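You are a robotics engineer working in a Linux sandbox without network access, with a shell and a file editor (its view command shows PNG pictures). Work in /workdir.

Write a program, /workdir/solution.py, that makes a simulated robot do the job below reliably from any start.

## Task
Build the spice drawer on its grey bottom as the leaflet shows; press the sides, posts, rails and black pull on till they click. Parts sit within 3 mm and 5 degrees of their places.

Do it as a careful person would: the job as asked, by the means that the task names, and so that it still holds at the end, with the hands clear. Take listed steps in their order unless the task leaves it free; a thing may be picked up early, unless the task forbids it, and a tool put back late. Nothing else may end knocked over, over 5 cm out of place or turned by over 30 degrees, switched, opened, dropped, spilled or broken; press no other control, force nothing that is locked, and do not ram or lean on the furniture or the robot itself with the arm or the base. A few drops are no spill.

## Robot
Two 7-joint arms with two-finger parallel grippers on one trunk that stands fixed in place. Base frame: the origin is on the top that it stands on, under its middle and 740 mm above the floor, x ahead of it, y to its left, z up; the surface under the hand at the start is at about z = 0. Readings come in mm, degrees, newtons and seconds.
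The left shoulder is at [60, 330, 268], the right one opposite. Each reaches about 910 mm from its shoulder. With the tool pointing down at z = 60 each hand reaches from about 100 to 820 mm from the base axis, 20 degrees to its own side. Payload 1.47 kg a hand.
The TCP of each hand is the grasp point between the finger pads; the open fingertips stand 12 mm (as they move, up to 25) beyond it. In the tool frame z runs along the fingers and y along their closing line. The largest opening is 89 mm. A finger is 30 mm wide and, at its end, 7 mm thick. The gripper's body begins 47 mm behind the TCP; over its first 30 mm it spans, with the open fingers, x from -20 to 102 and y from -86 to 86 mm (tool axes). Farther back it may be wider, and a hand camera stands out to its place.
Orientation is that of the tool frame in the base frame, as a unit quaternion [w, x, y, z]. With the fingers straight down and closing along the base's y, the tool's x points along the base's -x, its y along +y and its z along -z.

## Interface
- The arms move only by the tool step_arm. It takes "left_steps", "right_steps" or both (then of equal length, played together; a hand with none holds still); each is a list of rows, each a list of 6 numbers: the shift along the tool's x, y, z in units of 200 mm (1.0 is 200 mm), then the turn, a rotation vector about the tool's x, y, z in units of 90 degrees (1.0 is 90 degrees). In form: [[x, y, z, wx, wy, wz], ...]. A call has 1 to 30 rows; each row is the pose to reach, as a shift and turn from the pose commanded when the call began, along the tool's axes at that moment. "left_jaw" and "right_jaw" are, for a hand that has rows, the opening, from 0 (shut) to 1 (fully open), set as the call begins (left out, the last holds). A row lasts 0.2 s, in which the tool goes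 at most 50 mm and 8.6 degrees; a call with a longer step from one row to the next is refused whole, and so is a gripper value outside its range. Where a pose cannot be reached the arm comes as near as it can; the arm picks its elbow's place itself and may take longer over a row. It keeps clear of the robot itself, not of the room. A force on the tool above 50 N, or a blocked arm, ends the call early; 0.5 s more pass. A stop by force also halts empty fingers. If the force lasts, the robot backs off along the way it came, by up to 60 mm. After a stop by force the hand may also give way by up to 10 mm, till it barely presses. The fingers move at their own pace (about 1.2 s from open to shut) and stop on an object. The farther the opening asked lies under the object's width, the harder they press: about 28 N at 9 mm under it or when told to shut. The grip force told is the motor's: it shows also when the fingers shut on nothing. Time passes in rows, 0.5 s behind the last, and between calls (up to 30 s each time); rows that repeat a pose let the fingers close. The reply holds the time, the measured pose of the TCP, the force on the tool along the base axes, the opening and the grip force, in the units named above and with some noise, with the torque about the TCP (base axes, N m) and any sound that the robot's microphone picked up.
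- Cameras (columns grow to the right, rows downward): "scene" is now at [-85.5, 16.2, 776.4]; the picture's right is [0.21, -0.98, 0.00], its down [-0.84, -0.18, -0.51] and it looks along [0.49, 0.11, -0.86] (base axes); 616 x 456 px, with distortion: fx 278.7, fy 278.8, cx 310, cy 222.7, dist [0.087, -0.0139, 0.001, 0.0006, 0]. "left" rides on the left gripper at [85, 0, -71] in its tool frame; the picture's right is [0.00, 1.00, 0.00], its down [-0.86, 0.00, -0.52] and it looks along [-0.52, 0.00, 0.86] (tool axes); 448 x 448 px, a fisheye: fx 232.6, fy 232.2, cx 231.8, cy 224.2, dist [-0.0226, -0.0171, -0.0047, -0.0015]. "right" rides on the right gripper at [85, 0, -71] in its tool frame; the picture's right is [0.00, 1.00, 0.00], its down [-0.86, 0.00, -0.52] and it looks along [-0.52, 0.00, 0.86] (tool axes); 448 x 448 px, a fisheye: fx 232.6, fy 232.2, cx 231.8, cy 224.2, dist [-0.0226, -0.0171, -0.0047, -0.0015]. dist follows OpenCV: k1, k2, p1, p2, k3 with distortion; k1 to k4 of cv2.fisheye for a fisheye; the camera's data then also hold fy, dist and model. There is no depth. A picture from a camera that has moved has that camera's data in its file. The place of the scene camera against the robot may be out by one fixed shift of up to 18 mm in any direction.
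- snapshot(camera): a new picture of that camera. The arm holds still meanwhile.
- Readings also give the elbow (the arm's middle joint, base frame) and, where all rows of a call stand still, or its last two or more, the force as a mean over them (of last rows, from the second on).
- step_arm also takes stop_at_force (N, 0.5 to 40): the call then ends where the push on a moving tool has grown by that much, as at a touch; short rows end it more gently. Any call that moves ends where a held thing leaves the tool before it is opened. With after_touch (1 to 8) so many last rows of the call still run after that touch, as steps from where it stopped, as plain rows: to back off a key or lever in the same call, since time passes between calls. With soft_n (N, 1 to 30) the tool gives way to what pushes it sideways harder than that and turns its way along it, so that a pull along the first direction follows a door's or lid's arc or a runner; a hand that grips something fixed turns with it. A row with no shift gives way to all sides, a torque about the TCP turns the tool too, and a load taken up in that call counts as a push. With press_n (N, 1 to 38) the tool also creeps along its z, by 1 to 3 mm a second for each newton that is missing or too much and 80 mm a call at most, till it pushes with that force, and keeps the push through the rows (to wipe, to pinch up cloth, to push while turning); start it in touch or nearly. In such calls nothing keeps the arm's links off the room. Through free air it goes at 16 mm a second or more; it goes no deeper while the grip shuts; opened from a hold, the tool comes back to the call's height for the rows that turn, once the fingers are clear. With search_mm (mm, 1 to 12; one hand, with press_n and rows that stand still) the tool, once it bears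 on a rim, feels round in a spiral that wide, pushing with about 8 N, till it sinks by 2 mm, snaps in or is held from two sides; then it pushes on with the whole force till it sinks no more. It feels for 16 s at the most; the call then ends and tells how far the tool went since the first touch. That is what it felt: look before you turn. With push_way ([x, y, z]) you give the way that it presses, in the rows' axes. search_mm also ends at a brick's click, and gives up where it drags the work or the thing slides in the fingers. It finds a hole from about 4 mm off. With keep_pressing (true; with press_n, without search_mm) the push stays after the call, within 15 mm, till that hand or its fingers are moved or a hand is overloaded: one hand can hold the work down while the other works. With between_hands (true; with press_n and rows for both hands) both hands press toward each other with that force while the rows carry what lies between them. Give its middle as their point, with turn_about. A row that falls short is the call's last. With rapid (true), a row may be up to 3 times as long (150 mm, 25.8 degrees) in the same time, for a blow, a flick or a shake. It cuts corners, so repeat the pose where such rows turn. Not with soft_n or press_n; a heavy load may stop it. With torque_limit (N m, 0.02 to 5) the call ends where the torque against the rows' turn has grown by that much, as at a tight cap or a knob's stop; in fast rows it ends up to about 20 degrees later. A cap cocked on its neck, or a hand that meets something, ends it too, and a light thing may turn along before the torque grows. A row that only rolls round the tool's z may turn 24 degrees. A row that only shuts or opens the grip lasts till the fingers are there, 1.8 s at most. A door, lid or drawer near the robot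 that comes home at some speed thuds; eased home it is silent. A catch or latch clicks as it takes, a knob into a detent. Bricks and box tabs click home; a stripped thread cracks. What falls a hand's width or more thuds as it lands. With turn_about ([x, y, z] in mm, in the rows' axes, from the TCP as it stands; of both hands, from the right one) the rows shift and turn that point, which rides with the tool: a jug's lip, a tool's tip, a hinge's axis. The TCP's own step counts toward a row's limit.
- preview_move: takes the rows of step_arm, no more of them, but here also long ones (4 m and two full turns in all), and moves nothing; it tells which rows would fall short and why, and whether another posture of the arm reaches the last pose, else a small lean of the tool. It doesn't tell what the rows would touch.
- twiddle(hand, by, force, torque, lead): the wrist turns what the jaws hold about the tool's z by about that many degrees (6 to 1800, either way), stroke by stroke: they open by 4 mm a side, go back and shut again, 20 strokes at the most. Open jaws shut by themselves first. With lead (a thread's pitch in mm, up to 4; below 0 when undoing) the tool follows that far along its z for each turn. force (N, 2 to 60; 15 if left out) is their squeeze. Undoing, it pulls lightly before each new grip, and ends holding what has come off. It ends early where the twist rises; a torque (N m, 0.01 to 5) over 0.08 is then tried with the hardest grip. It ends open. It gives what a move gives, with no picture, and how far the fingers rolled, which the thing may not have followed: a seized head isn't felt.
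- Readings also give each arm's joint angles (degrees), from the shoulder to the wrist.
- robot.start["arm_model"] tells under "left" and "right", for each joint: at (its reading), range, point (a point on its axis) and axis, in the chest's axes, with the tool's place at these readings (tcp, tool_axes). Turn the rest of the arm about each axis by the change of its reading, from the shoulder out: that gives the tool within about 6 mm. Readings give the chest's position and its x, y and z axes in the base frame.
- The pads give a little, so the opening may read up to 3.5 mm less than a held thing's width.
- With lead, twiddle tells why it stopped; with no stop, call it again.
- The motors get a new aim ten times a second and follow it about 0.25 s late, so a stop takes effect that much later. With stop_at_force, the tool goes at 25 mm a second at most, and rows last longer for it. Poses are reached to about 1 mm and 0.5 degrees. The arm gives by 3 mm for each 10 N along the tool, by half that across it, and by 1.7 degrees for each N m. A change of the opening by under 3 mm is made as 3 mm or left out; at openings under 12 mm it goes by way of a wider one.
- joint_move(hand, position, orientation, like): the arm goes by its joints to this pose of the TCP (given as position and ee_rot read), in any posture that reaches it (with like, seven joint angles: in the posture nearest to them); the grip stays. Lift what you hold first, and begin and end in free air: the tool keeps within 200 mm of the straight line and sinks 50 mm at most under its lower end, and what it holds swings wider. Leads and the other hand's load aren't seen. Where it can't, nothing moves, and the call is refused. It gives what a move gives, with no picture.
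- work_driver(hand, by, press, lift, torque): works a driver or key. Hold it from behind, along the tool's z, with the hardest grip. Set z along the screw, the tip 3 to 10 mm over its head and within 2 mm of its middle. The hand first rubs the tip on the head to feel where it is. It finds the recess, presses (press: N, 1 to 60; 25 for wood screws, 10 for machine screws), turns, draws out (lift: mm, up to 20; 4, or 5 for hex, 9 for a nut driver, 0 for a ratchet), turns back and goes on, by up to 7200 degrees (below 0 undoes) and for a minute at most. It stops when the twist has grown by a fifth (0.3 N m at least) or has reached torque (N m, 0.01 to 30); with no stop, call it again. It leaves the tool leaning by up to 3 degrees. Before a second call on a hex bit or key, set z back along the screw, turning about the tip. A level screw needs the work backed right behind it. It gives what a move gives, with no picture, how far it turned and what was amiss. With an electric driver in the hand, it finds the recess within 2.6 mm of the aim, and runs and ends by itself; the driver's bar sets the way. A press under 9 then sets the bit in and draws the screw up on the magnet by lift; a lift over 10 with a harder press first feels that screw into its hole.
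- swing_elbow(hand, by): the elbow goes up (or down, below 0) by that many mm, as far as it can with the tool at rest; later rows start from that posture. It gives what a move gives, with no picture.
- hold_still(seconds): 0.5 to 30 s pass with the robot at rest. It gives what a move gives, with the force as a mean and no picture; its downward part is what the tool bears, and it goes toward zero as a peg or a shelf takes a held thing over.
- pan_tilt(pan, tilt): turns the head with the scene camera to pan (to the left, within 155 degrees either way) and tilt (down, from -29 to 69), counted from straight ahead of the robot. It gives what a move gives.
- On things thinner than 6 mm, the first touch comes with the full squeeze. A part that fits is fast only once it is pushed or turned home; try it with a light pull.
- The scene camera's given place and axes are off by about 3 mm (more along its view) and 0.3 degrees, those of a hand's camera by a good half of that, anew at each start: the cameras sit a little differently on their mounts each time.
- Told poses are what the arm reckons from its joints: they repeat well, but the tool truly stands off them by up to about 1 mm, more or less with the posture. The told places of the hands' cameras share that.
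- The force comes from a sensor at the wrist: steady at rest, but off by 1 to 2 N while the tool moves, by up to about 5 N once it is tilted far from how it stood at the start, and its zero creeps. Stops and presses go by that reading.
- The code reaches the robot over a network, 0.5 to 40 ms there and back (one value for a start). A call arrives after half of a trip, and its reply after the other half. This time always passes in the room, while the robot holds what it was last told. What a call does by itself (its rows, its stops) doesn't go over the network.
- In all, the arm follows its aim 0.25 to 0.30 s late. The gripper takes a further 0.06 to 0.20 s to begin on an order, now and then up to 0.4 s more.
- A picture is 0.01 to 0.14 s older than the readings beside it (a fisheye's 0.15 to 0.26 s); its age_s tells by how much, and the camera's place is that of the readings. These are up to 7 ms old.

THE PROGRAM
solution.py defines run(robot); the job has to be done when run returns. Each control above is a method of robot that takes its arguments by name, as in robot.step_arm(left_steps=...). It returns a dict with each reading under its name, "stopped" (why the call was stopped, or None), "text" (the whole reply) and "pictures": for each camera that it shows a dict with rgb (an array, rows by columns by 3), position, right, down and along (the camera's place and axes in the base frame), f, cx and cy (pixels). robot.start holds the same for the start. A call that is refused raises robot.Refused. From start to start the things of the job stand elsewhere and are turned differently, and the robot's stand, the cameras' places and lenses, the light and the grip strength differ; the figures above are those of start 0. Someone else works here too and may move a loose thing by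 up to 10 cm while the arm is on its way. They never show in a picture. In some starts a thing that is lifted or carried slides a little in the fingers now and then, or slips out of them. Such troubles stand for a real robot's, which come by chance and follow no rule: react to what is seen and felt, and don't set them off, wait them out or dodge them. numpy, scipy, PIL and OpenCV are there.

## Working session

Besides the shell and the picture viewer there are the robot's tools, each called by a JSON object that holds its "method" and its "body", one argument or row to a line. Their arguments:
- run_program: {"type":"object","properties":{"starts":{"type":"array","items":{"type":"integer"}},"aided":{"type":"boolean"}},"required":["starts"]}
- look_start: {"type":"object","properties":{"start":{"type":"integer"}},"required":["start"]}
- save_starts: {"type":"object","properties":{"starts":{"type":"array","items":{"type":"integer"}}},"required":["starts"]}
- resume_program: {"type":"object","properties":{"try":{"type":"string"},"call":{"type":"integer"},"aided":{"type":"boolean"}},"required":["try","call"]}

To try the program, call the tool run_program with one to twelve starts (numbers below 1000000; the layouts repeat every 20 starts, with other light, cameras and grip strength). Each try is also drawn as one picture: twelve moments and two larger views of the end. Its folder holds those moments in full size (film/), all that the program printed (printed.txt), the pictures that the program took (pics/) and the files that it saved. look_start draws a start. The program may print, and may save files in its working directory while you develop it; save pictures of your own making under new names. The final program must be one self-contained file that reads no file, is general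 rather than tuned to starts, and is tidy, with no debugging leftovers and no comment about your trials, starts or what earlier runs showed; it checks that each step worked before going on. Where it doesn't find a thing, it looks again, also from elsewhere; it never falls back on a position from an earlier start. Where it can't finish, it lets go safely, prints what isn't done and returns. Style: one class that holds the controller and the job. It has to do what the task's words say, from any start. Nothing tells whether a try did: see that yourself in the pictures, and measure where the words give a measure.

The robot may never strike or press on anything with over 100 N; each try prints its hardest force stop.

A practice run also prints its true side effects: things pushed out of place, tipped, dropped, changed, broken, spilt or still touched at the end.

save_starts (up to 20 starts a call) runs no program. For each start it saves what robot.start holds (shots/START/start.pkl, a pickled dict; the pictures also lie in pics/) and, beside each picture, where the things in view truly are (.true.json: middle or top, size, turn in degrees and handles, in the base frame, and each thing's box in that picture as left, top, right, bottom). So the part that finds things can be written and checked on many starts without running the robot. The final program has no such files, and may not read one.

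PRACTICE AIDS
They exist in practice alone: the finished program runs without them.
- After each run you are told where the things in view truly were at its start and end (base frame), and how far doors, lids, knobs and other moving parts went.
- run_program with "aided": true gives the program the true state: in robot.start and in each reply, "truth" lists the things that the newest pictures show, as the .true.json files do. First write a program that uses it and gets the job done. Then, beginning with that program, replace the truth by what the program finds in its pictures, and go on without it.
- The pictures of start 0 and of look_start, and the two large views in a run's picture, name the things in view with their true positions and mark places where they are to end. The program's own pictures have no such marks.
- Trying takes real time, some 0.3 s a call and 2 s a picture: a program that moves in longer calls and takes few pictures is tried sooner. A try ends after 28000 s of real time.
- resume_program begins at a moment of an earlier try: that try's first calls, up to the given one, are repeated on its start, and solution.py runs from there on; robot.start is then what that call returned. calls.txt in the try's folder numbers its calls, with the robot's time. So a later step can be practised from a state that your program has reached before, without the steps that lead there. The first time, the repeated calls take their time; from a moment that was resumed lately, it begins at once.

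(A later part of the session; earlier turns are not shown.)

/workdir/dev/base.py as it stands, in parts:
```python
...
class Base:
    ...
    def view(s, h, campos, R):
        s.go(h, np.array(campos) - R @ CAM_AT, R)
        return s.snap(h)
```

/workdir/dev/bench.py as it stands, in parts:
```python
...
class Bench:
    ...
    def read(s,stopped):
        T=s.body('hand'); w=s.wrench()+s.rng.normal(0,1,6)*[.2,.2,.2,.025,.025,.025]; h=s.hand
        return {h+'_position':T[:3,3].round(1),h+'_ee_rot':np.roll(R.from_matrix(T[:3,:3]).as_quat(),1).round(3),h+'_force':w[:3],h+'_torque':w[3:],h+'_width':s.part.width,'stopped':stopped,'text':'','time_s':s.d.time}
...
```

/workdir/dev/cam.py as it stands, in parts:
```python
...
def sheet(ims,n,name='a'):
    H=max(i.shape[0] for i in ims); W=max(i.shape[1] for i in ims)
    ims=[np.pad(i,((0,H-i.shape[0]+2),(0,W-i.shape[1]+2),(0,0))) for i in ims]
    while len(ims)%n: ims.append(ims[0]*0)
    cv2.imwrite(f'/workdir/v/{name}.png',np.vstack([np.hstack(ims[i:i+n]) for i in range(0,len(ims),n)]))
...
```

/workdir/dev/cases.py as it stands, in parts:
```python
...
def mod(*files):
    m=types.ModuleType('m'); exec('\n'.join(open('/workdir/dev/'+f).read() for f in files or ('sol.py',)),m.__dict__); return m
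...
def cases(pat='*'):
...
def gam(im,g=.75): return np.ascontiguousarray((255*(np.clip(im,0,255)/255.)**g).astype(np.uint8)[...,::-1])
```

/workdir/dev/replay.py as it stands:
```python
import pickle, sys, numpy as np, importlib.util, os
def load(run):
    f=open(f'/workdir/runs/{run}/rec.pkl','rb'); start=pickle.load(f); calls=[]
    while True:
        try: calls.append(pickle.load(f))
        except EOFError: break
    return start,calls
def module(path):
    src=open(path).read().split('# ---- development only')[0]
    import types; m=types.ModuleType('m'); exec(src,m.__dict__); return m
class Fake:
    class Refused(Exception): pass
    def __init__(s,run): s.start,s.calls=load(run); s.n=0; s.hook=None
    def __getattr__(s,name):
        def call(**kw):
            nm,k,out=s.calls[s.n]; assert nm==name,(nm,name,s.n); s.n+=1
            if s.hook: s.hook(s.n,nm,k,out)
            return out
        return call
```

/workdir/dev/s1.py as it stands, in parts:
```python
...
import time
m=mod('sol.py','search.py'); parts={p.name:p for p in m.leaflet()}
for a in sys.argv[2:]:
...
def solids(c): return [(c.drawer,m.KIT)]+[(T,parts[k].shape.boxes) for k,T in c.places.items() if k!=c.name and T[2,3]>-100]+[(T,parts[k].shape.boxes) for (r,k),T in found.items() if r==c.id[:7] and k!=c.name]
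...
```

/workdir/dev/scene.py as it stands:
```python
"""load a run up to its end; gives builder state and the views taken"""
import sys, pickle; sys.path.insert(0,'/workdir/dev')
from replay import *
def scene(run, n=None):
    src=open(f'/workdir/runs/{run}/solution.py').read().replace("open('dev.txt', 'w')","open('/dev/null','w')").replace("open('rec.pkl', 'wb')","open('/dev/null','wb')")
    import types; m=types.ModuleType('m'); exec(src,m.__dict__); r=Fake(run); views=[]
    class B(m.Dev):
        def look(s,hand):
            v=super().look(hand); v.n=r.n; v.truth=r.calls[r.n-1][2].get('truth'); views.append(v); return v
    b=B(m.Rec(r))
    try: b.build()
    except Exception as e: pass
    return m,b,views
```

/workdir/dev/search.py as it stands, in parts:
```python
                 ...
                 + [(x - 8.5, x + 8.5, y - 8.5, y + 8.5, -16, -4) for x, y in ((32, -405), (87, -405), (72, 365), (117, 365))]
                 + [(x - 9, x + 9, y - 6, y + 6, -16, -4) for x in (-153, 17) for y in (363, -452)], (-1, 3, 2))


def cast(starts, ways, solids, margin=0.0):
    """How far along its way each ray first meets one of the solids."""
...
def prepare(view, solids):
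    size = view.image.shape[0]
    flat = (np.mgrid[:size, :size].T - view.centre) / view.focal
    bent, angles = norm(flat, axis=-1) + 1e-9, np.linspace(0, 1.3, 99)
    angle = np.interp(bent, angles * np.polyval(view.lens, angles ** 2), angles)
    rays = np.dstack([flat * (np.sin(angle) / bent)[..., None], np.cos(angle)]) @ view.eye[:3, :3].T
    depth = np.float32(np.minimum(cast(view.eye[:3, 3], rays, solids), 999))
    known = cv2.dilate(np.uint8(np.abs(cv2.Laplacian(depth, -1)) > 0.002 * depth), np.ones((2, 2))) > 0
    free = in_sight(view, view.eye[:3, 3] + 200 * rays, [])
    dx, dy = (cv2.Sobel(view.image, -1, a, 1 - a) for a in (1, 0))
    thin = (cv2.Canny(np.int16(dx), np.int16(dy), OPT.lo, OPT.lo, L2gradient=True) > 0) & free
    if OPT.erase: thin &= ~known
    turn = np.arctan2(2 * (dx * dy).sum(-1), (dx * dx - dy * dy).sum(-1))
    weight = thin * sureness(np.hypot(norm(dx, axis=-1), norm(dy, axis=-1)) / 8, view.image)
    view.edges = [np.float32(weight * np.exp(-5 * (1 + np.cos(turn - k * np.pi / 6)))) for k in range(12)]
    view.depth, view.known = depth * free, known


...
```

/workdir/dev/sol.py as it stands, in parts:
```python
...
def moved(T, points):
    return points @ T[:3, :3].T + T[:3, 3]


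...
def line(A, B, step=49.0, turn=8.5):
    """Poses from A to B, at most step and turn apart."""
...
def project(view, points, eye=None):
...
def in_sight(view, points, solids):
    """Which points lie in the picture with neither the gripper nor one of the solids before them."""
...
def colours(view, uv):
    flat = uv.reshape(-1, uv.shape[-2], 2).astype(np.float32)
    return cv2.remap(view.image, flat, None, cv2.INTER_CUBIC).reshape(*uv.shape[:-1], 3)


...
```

View /workdir/start0/pics/000_left.png

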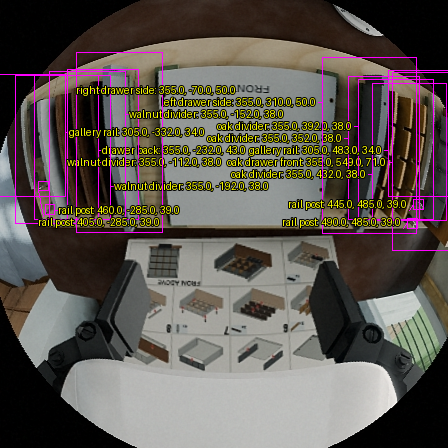

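```bash
cd /workdir; cat dev/rect.py dev/cam.py dev/s2.py dev/kin.py; cat shots/0/pics/*scene*.true.json | head -c 3000; ls runs | tail -5; ls runs/032_start100
```

```text
from scene import *
import cv2
out=[]
for run,k,y0,y1 in (('027_start57',-1,120,480),('025_start43',-1,-480,-120)):
    m,b,views=scene(run); v=views[k]; D=b.drawer[v.hand]; s=2.6
    x,y=np.mgrid[150:-170:-1/s,y1:y0:-1/s]
    P=m.moved(D,np.stack([x,y,0*x-4],-1))
    im=np.clip(255*(np.clip(m.colours(v,m.project(v,P)),0,255)/255)**.8,0,255).astype(np.uint8)[...,::-1].copy()
    for gx in range(-150,151,50): cv2.line(im,(0,int((150-gx)*s)),(12,int((150-gx)*s)),(0,0,255)); cv2.putText(im,str(gx),(14,int((150-gx)*s)+4),0,.45,(0,0,255),1)
    for gy in range(y0,y1,20): cv2.line(im,(int((y1-gy)*s),0),(int((y1-gy)*s),10),(0,0,255)); cv2.putText(im,str(gy),(int((y1-gy)*s)-18,24),0,.4,(0,0,255),1)
    g=(im[...,1].astype(int)-np.maximum(im[...,0],im[...,2])>6).astype(np.uint8); g=cv2.morphologyEx(g,cv2.MORPH_OPEN,np.ones((5,5)))
    for l,t,w,h,a in cv2.connectedComponentsWithStats(g)[2][1:]:
        if a>300: print(run,'x %.0f..%.0f y %.0f..%.0f'%(150-(t+h)/s,150-t/s,y1-(l+w)/s,y1-l/s))
    print('eye',m.moved(m.inv(D),v.eye[:3,3]).round())
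    out.append(im)
cv2.imwrite('/workdir/v/a.png',cv2.resize(np.hstack(out),None,fx=.8,fy=.8,interpolation=cv2.INTER_AREA))
import json, cv2, numpy as np
class Cam:
    def __init__(s,p):
        s.pos=np.array(p['position'],float)
        R=np.array([p['right'],p['down'],p['along']],float)
        u,_,vt=np.linalg.svd(R); s.R=u@vt
        s.fx=p['f']; s.fy=p.get('fy',p['f']); s.cx=p['cx']; s.cy=p['cy']
        s.d=np.array(p['dist'],float); s.fish=p['model']=='fisheye'
        s.rgb=p.get('rgb')
    def proj(s,P):
        P=np.asarray(P,float); q=(P-s.pos)@s.R.T
        if s.fish:
            r=np.hypot(q[...,0],q[...,1])+1e-9; t=np.arctan2(r,q[...,2]); t2=t*t
            k=s.d; td=t*(1+t2*(k[0]+t2*(k[1]+t2*(k[2]+t2*k[3]))))
            x=q[...,0]/r*td; y=q[...,1]/r*td
        else:
            a=q[...,0]/q[...,2]; b=q[...,1]/q[...,2]; r2=a*a+b*b; k=s.d
            g=1+r2*(k[0]+r2*(k[1]+r2*k[4]))
            x=a*g+2*k[2]*a*b+k[3]*(r2+2*a*a); y=b*g+k[2]*(r2+2*b*b)+2*k[3]*a*b
        return np.stack([x*s.fx+s.cx,y*s.fy+s.cy],-1)
    def ray(s,uv):
        uv=np.asarray(uv,float).reshape(-1,1,2)
        K=np.array([[s.fx,0,s.cx],[0,s.fy,s.cy],[0,0,1]])
        n=cv2.fisheye.undistortPoints(uv,K,s.d) if s.fish else cv2.undistortPoints(uv,K,s.d)
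        v=np.c_[n.reshape(-1,2),np.ones(len(n))]@s.R
        return v/np.linalg.norm(v,axis=1,keepdims=True)
    def onz(s,uv,z):
        v=s.ray(uv); return s.pos+v*((z-s.pos[2])/v[:,2])[:,None]
    def plane(s,o,ex,ey,w,h,res):
        """picture of plane: origin o top-left, ex to right, ey down (unit), w,h mm, res px/mm"""
        X,Y=np.meshgrid((np.arange(int(w*res))+.5)/res,(np.arange(int(h*res))+.5)/res)
        P=np.asarray(o,float)+X[...,None]*np.asarray(ex,float)+Y[...,None]*np.asarray(ey,float)
        uv=s.proj(P).astype(np.float32)
        return cv2.remap(s.rgb,uv[...,0],uv[...,1],cv2.INTER_CUBIC)
def load(path):
    p=json.load(open(path+'.json')); p['rgb']=cv2.imread(path+'.png'); return Cam(p)
def tri(cams,uvs):
    A=np.zeros((3,3));b=np.zeros(3)
    for c,uv in zip(cams,uvs):
        v=c.ray(uv)[0]; M=np.eye(3)-np.outer(v,v); A+=M; b+=M@c.pos
    return np.linalg.solve(A,b)
def grid(im,u0,du,v0,dv,res,step=10,gain=1.0):
    """label ticks: pixel col c -> u0+du*c/res ; row r -> v0+dv*r/res"""
    im=np.clip(255*(im/255.)**(1/gain),0,255).astype(np.uint8) if gain!=1 else im.copy()
    H,W=im.shape[:2]; ov=im.copy()
    for k in range(-200,200):
        u=k*step; c=int(round((u-u0)*du*res-.5))
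        if 0<=c<W:
            cv2.line(ov,(c,0),(c,H),(0,255,255),1); 
        r=int(round((u-v0)*dv*res-.5))
        if 0<=r<H: cv2.line(ov,(0,r),(W,r),(0,255,255),1)
    im=cv2.addWeighted(im,.82,ov,.18,0)
    for k in range(-200,200):
        u=k*step; c=int(round((u-u0)*du*res-.5)); r=int(round((u-v0)*dv*res-.5))
        if 0<=c<W: cv2.putText(im,str(u),(c-12,10),0,.36,(0,255,255),1,cv2.LINE_AA)
        if 0<=r<H: cv2.putText(im,str(u),(0,r+4),0,.36,(0,255,255),1,cv2.LINE_AA)
    return im
def top(c,x,y,z,hx,hy,res,step=10,gain=1):
    return grid(c.plane([x+hx,y+hy,z],[0,-1,0],[-1,0,0],2*hy,2*hx,res),y+hy,-1,x+hx,-1,res,step,gain)
def sidey(c,x,y,z,hx,hz,res,step=10,gain=1):
    return grid(c.plane([x-hx,y,z+hz],[1,0,0],[0,0,-1],2*hx,2*hz,res),x-hx,1,z+hz,-1,res,step,gain)
def sidex(c,x,y,z,hy,hz,res,step=10,gain=1):
    return grid(c.plane([x,y+hy,z+hz],[0,-1,0],[0,0,-1],2*hy,2*hz,res),y+hy,-1,z+hz,-1,res,step,gain)
def sheet(ims,n,name='a'):
    H=max(i.shape[0] for i in ims); W=max(i.shape[1] for i in ims)
    ims=[np.pad(i,((0,H-i.shape[0]+2),(0,W-i.shape[1]+2),(0,0))) for i in ims]
    while len(ims)%n: ims.append(ims[0]*0)
    cv2.imwrite(f'/workdir/v/{name}.png',np.vstack([np.hstack(ims[i:i+n]) for i in range(0,len(ims),n)]))
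def run(n):
    import glob
    d=glob.glob(f'/workdir/runs/{n:03d}_*')[0]
    return {f.split('/')[-1][:-4]:load(f[:-4]) for f in sorted(glob.glob(d+'/pics/*.png'))}
def near(C,p,kind=''):
    return min((c for k,c in C.items() if kind in k),key=lambda c:np.linalg.norm(c.pos-p))
def blob(c,P,rad=5):
    """centre of dark hole near the projection of P"""
    im=c.plane([P[0]+rad*2,P[1]+rad*2,P[2]],[0,-1,0],[-1,0,0],4*rad,4*rad,8).astype(float).mean(2)
    bg=np.median(im); m=(im<(bg+im.min())/2).astype(np.uint8)
    n,l,st,ce=cv2.connectedComponentsWithStats(m)
    i=1+np.argmin(np.linalg.norm(ce[1:]-rad*16,axis=1))
    Q=np.array([P[0]+rad*2-(ce[i][1]+.5)/8,P[1]+rad*2-(ce[i][0]+.5)/8,P[2]])
    return Q,2*np.sqrt(st[i,4]/np.pi)/8
def fix(C,x=None):
    from scipy.spatial.transform import Rotation as Rot
    x=np.load('/workdir/dev/cal0.npy') if x is None else x
    for k,c in C.items():
        if 'scene' in k: continue
        v=x[:6] if 'left' in k else x[6:12]
        c.pos=c.pos+v[:3]@c.R; c.R=Rot.from_rotvec(v[3:]/100).as_matrix()@c.R
    return C
"""posts: score at the truth against the best found"""
from s1 import *
for c in cases(sys.argv[1]):
    if 'post' not in c.name: continue
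    form=m.POST; rng=np.random.default_rng(0); t=time.time()
    f=m.search(form,c.centre[:3,3],c.views,solids(c),rng)
    T=m.poses(np.tile(np.array(c.true['centre'],float),(600,1)),np.c_[np.zeros(600),rng.choice([-1,1],600)*(90-c.true['tilt']),rng.uniform(0,360,600)])@m.inv(form.core)
    T,s=m.anneal(form,T,c.views,None,rng,((1.5,5,0),(1,5,3))); tot,cnt=m.evidence(form,T[:1],c.views,1,True)
    e=(f.pose@form.core)[:3,3]-c.true['centre']; good=np.linalg.norm(e)<5; ok+=good
    print(c.id,'ok ' if good else 'BAD',e.round(),'best %.1f n %d | true %.1f n %d'%(f.score,f.count,s[0],cnt.sum()),'%.0fs'%(time.time()-t),flush=True)
    if not good: c.true=None; ims.append(draw(c,c.views[1],form,f.pose,50))
print(ok); cam.sheet(ims[:20],5,getattr(m.OPT,'out','a'))
import pickle, numpy as np
from scipy.spatial.transform import Rotation as Rot
from scipy.optimize import least_squares
S=pickle.load(open('/workdir/shots/0/start.pkl','rb'))
def fk(h,q,S=S):
    m=S['arm_model'][h]; R=np.eye(3); t=np.array(S['chest position'],float); pts=[]
    for p,a,d in zip(m['point'],m['axis'],np.radians(np.array(q)-m['at'])):
        p=np.array(p); pts.append(R@p+t); r=Rot.from_rotvec(np.array(a)/np.linalg.norm(a)*d).as_matrix()
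        t=t+R@(p-r@p); R=R@r
    return R@np.array(m['tcp'])+t, R@np.array(m['tool_axes']).T, pts
def ik(h,p,R,q0,w=np.array([0,0,1,0,1,0,0])*.02):
    lim=np.array(S['arm_model'][h]['range']).T+np.array([[3],[-3]])
    def f(q):
        a,B,_=fk(h,q); return np.r_[a-p,Rot.from_matrix(B@R.T).as_rotvec()*300,(q-q0)*(w+.001)]
    s=least_squares(f,np.clip(q0,lim[0]+1,lim[1]-1),bounds=lim)
    return s.x,np.linalg.norm(s.fun[:6])
def tool(yaw): return Rot.from_euler('z',yaw,degrees=True).as_matrix()@np.diag([-1.,1,-1])
if __name__=='__main__':
    for kx,ky in [(355,120),(355,20),(305,20),(305,70),(305,220)]:
        print('layout',kx,ky)
        for n,h,x,y,z,yaw in [('front','left',0,438,120,180),('rail','left',-50,363,50,180),('oak','left',0,272,63,180),('side','left',0,190,83,180),('front+','left',-122,0,124,270),('rail','right',-50,-452,50,180),('pull','right',-70,-404,48,180),('waln','right',0,-312,63,180),('pull+','right',-129,0,135,90),('back+','right',136,0,87,90)]:
            p=np.array([kx+x,ky+y,z]); sg=1 if h=='left' else -1
            az=np.degrees(np.arctan2(330-sg*p[1],p[0]-60))
            best=None
            for j3 in (0,-30,30):
                q,e=ik(h,p,tool(yaw),np.array([az-j3,-20,j3,140,0,50,az+(90 if yaw!=180 else 0)]))
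                if best is None or e<best[1]-.5: best=(q,e)
            print('  ',n,h,p,best[0].round(),round(best[1],1),fk(h,best[0])[2][3].round())
{"time_s": 0.0, "things": [{"name": "drawer back", "centre": [355.0, -232.0, 43.0], "size": [241.0, 12.0, 56.0], "yaw": 0.0, "tilt": 0, "foot_top_z": [15.0, 71.0], "box": [416, 201, 429, 284]}, {"name": "oak drawer front", "centre": [355.0, 549.0, 71.0], "size": [290.0, 36.0, 103.0], "yaw": 180.0, "tilt": 0, "foot_top_z": [19.0, 122.0], "box": [129, 144, 196, 238]}, {"name": "oak divider", "centre": [355.0, 352.0, 38.0], "size": [230.0, 6.0, 45.0], "yaw": 0.0, "tilt": 0, "foot_top_z": [15.0, 60.0], "box": [217, 175, 247, 243]}, {"name": "oak divider", "centre": [355.0, 392.0, 38.0], "size": [230.0, 6.0, 45.0], "yaw": 0.0, "tilt": 0, "foot_top_z": [15.0, 60.0], "box": [203, 173, 236, 240]}, {"name": "oak divider", "centre": [355.0, 432.0, 38.0], "size": [230.0, 6.0, 45.0], "yaw": 0.0, "tilt": 0, "foot_top_z": [15.0, 60.0], "box": [190, 171, 225, 238]}, {"name": "walnut divider", "centre": [355.0, -112.0, 38.0], "size": [233.0, 6.0, 45.0], "yaw": 0.0, "tilt": 0, "foot_top_z": [15.0, 60.0], "box": [374, 198, 386, 273]}, {"name": "walnut divider", "centre": [355.0, -152.0, 38.0], "size": [233.0, 6.0, 45.0], "yaw": 0.0, "tilt": 0, "foot_top_z": [15.0, 60.0], "box": [389, 200, 399, 276]}, {"name": "walnut divider", "centre": [355.0, -192.0, 38.0], "size": [233.0, 6.0, 45.0], "yaw": 0.0, "tilt": 0, "foot_top_z": [15.0, 60.0], "box": [403, 203, 412, 279]}, {"name": "left drawer side", "centre": [355.0, 310.0, 50.0], "size": [14.0, 260.0, 66.0], "yaw": -90.0, "tilt": 0, "foot_top_z": [18.0, 83.0], "box": [225, 169, 260, 248]}, {"name": "right drawer side", "centre": [355.0, -70.0, 50.0], "size": [14.0, 260.0, 66.0], "yaw": -90.0, "tilt":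 0, "foot_top_z": [18.0, 83.0], "box": [358, 188, 375, 274]}, {"name": "rail post", "centre": [445.0, 485.0, 39.0], "size": [10.0, 10.0, 40.0], "yaw": -90.0, "tilt": 0, "foot_top_z": [19.0, 59.0], "box": [201, 174, 206, 182]}, {"name": "rail post", "centre": [490.0, 485.0, 39.0], "size": [10.0, 10.0, 40.0], "yaw": -90.0, "tilt": 0, "foot_top_z": [19.0, 59.0], "box": [207, 164, 212, 172]}, {"name": "rail post", "centre": [405.0, -285.0, 39.0], "size": [10.0, 10.0, 40.0], "yaw": -90.0, "tilt": 0, "foot_top_z": [19.0, 59.0], "box": [437, 226, 444, 233]}, {"name": "rail post", "centre": [460.0, -285.0, 39.0], "size": [10.0, 10.0, 40.0], "yaw": -90.0, "tilt": 0, "foot_top_z": [19.0, 59.0], "box": [437, 211, 444, 218]}, {"name": "gallery rail", "centre": [305.0, 483.0, 34.0], "size": [12.0, 210.0, 13.0], "yaw": -90.0, "tilt": 0, "foot_top_z": [27.0, 40.0], "box": [170, 187, 203, 242]}, {"name": "gallery rail", "centre": [305.0, -332.0, 34.0], "size": [12.0, 210.0, 13.0], "yaw": -90.0, "tilt": 0, "foot_top_z": [27.0, 40.0], "box": [454, 231, 465, 303]}]}032_start104
032_start111
032_start112
032_start113
032_start117
calls.txt
cases.pkl
dev.txt
film
film.png
pics
printed.txt
rec.pkl
solution.py
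```

```bash
cd /workdir/dev; cat > r2.py <<'E'
from cases import *
m=mod('sol.py')
out=[]
for c in list(cases('031*'))[:12:3]:
    best=None
    s=1.6
    x,y=np.mgrid[430:-260:-1/s,520:-520:-1/s]
    v=c.views[1]
    P=m.moved(c.drawer,np.stack([x,y,0*x-31],-1))
    im=gam(m.colours(v,m.project(v,P)))
    im[~m.in_sight(v,P,[])]=0
    for gx in range(-250,431,50): cv2.line(im,(0,int((430-gx)*s)),(1700,int((430-gx)*s)),(0,0,255)); cv2.putText(im,str(gx),(14,int((430-gx)*s)+4),0,.9,(0,255,255),2)
    for gy in range(-500,501,100): cv2.line(im,(int((520-gy)*s),0),(int((520-gy)*s),1200),(0,0,255)); cv2.putText(im,str(gy),(int((520-gy)*s)-18,24),0,.9,(0,255,255),2)
    print(c.id,c.drawer[:2,3]); out.append(cv2.resize(im,None,fx=.45,fy=.45,interpolation=cv2.INTER_AREA))
cam.sheet(out,2)
E
python r2.py
```

```text
031_100_0 [372.9 119.3]
031_102_1 [323.3 170.3]
031_111_0 [374.   70.9]
031_112_1 [324.3 219.9]
```

View /workdir/v/a.png

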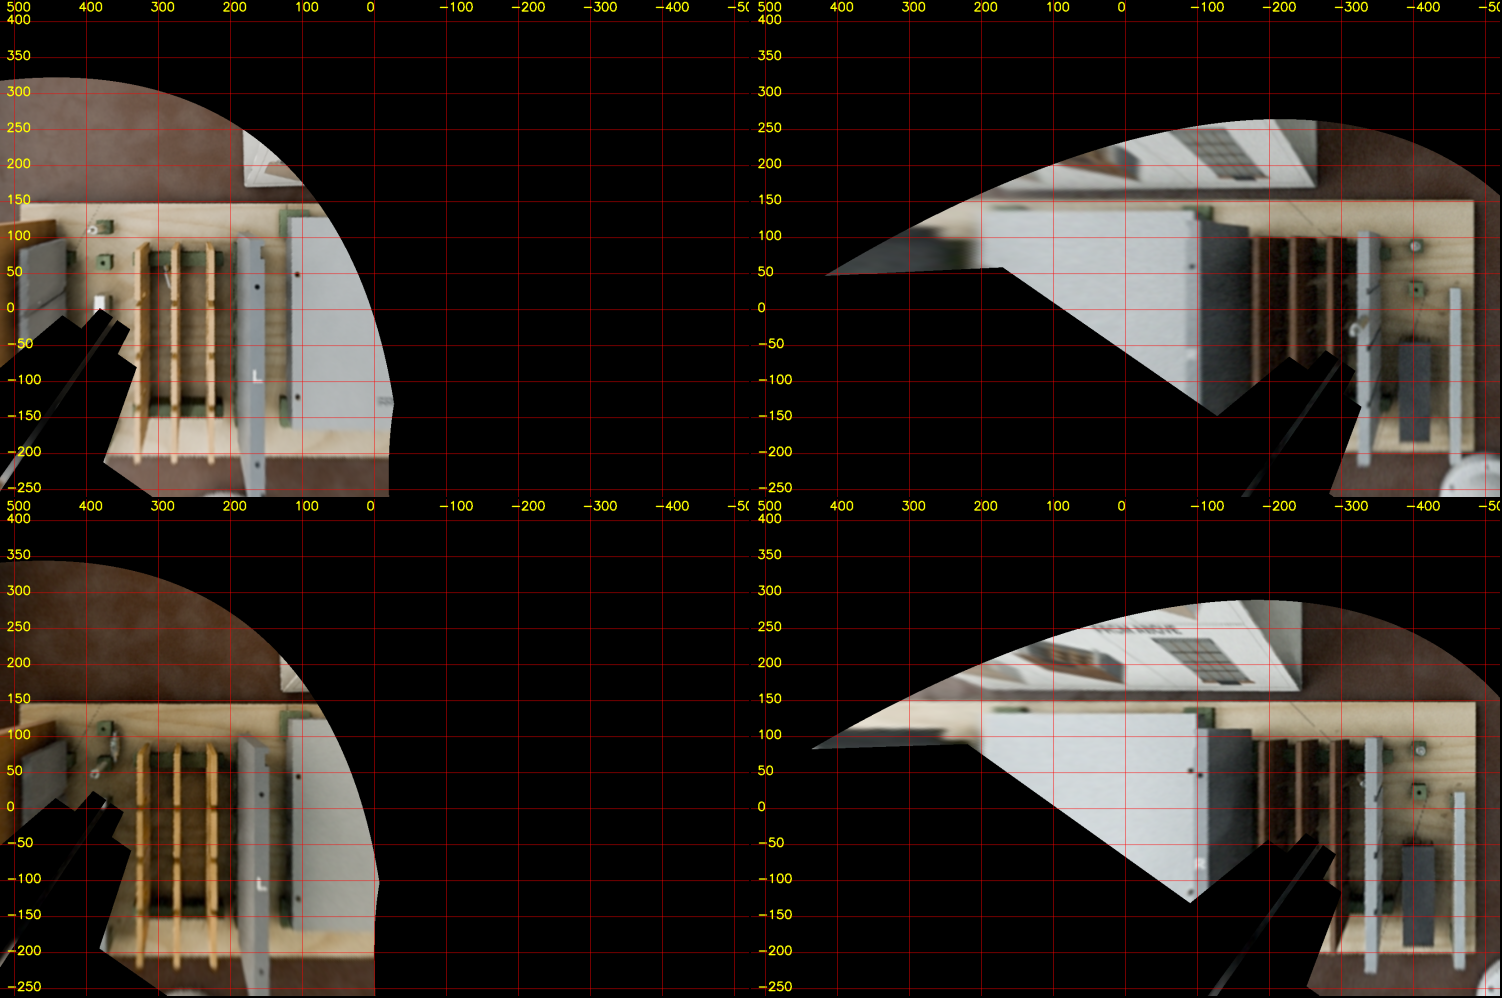

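```bash
cd /workdir/dev; cat > r3.py <<'E'
from scene import *
import cv2, cam
m,b,views=scene('027_start57'); out=[]
for v in [views[k] for k in (2,3,5,6)]:
    D=b.drawer[v.hand]; s=2.2
    x,y=np.mgrid[175:-175:-1/s,175:-175:-1/s]
    P=m.moved(D,np.stack([x,y,0*x-3],-1))
    im=np.clip(255*(np.clip(m.colours(v,m.project(v,P)),0,255)/255)**.8,0,255).astype(np.uint8)[...,::-1].copy()
    g=(im[...,1].astype(int)-np.maximum(im[...,0],im[...,2])>4).astype(np.uint8); g=cv2.morphologyEx(g,cv2.MORPH_OPEN,np.ones((4,4)))
    for l,t,w,h,a in cv2.connectedComponentsWithStats(g)[2][1:]:
        if a>200: print('x %.0f..%.0f y %.0f..%.0f'%(175-(t+h)/s,175-t/s,175-(l+w)/s,175-l/s))
    print('eye',m.moved(m.inv(D),v.eye[:3,3]).round()); out.append(im)
cam.sheet(out[:2],2)
E
python r3.py
```

```text
x 115..132 y -136..-132
x -132..-100 y -138..-133
eye [ -1. -87. 192.]
x 100..130 y 132..136
x -133..-102 y 131..136
eye [ -4.  88. 192.]
x -133..-100 y -138..-133
eye [ -2. -86. 192.]
x 100..131 y 132..136
x -131..-110 y 132..135
eye [ -2.  88. 193.]
```

View /workdir/v/a.png

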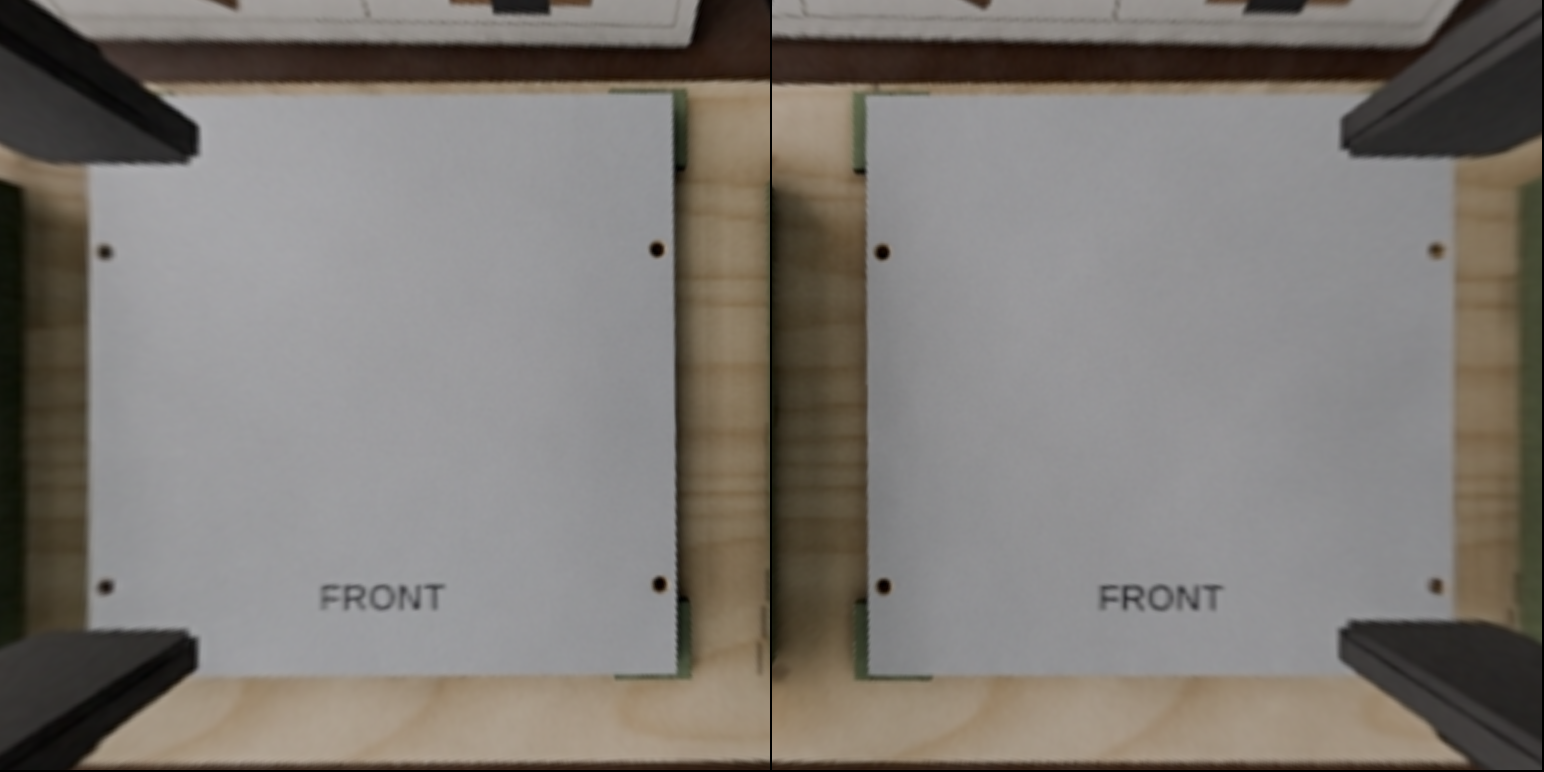

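```bash
cd /workdir/dev; python - <<'E'
s=open('search.py').read()
s=s.replace("for x in (-153, 17) for y in (363, -452)], (-1, 3, 2))","for x in (-153, 17) for y in (363, -452)]\n                 + [(x - 19, x + 19, y - 19, y + 19, -16, -10) for x in (-122, 122) for y in (-122, 122)], (-1, 3, 2))\nLEAFLET = np.array([[(157, 450), (-320, 320), (-31, 10)]])")
s=s.replace("free = in_sight(view, view.eye[:3, 3] + 200 * rays, [])","free = in_sight(view, view.eye[:3, 3] + 200 * rays, []) & (cast(view.eye[:3, 3], rays, [(solids[0][0], LEAFLET)]) > depth)")
open('search.py','w').write(s)
E
(python s2.py '031_start10*' neg=2 out=a > /tmp/a.txt &  python s2.py '031_start1[12]*' neg=2 out=b > /tmp/b.txt; wait); cat /tmp/a.txt /tmp/b.txt
```

```text
031_100_0 ok  [-0. -2.  3.] best 7.4 n 35 | true 7.5 n 37 7s
031_100_1 ok  [-1. -0.  1.] best 14.2 n 34 | true 14.2 n 34 7s
031_102_0 BAD [17. 49.  9.] best 5.0 n 48 | true 7.8 n 36 7s
031_102_1 BAD [-211.  -91.  -62.] best 4.8 n 36 | true 2.9 n 48 7s
031_104_0 BAD [-59. 123.  33.] best 8.1 n 42 | true 2.0 n 48 7s
031_104_1 ok  [ 1. -0.  0.] best 16.2 n 45 | true 15.9 n 44 7s
3Traceback (most recent call last):
  File "/workdir/dev/s2.py", line 2, in <module>
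    from s1 import *
  File "/workdir/dev/s1.py", line 5, in <module>
    if '=' in a: k,v=a.split('='); setattr(m.OPT,k,eval(v))
                                                   ~~~~^^^
  File "<string>", line 1, in <module>
NameError: name 'b' is not defined
```

```bash
cd /workdir/dev; (python s2.py '031_start10*' neg=2 "out='a'" > /tmp/a.txt &  python s2.py '031_start1[12]*' neg=2 "out='b'" > /tmp/b.txt; wait); cat /tmp/b.txt
```

```text
031_111_0 BAD [-1. -8. -2.] best 9.8 n 48 | true 10.2 n 47 7s
031_111_1 ok  [ 1. -1.  1.] best 8.2 n 35 | true 8.0 n 34 8s
031_112_0 ok  [ 0. -0.  3.] best 13.1 n 45 | true 12.0 n 45 7s
031_112_1 BAD [28. 28. 25.] best 10.5 n 46 | true 4.1 n 34 5s
031_113_0 BAD [-18.  58.  -2.] best 5.8 n 48 | true 5.8 n 42 6s
031_113_1 ok  [ 1. -0.  0.] best 8.8 n 40 | true 8.2 n 38 7s
031_117_0 ok  [-1.  1.  1.] best 8.2 n 48 | true 8.5 n 48 7s
031_117_1 ok  [-1. -1.  1.] best 11.4 n 45 | true 11.0 n 45 6s
031_121_0 ok  [-0.  0.  2.] best 13.8 n 48 | true 13.1 n 48 6s
031_121_1 ok  [ 0.  1. -0.] best 11.4 n 48 | true 10.3 n 48 6s
031_125_0 ok  [ 0.  1. -1.] best 6.3 n 33 | true 6.8 n 34 7s
031_125_1 BAD [ 87.  80. -19.] best 5.6 n 48 | true 4.8 n 30 6s
031_128_0 ok  [ 0. -2. -2.] best 10.8 n 47 | true 12.3 n 48 6s
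031_128_1 ok  [-0.  0.  1.] best 11.3 n 30 | true 11.4 n 31 6s
10
```

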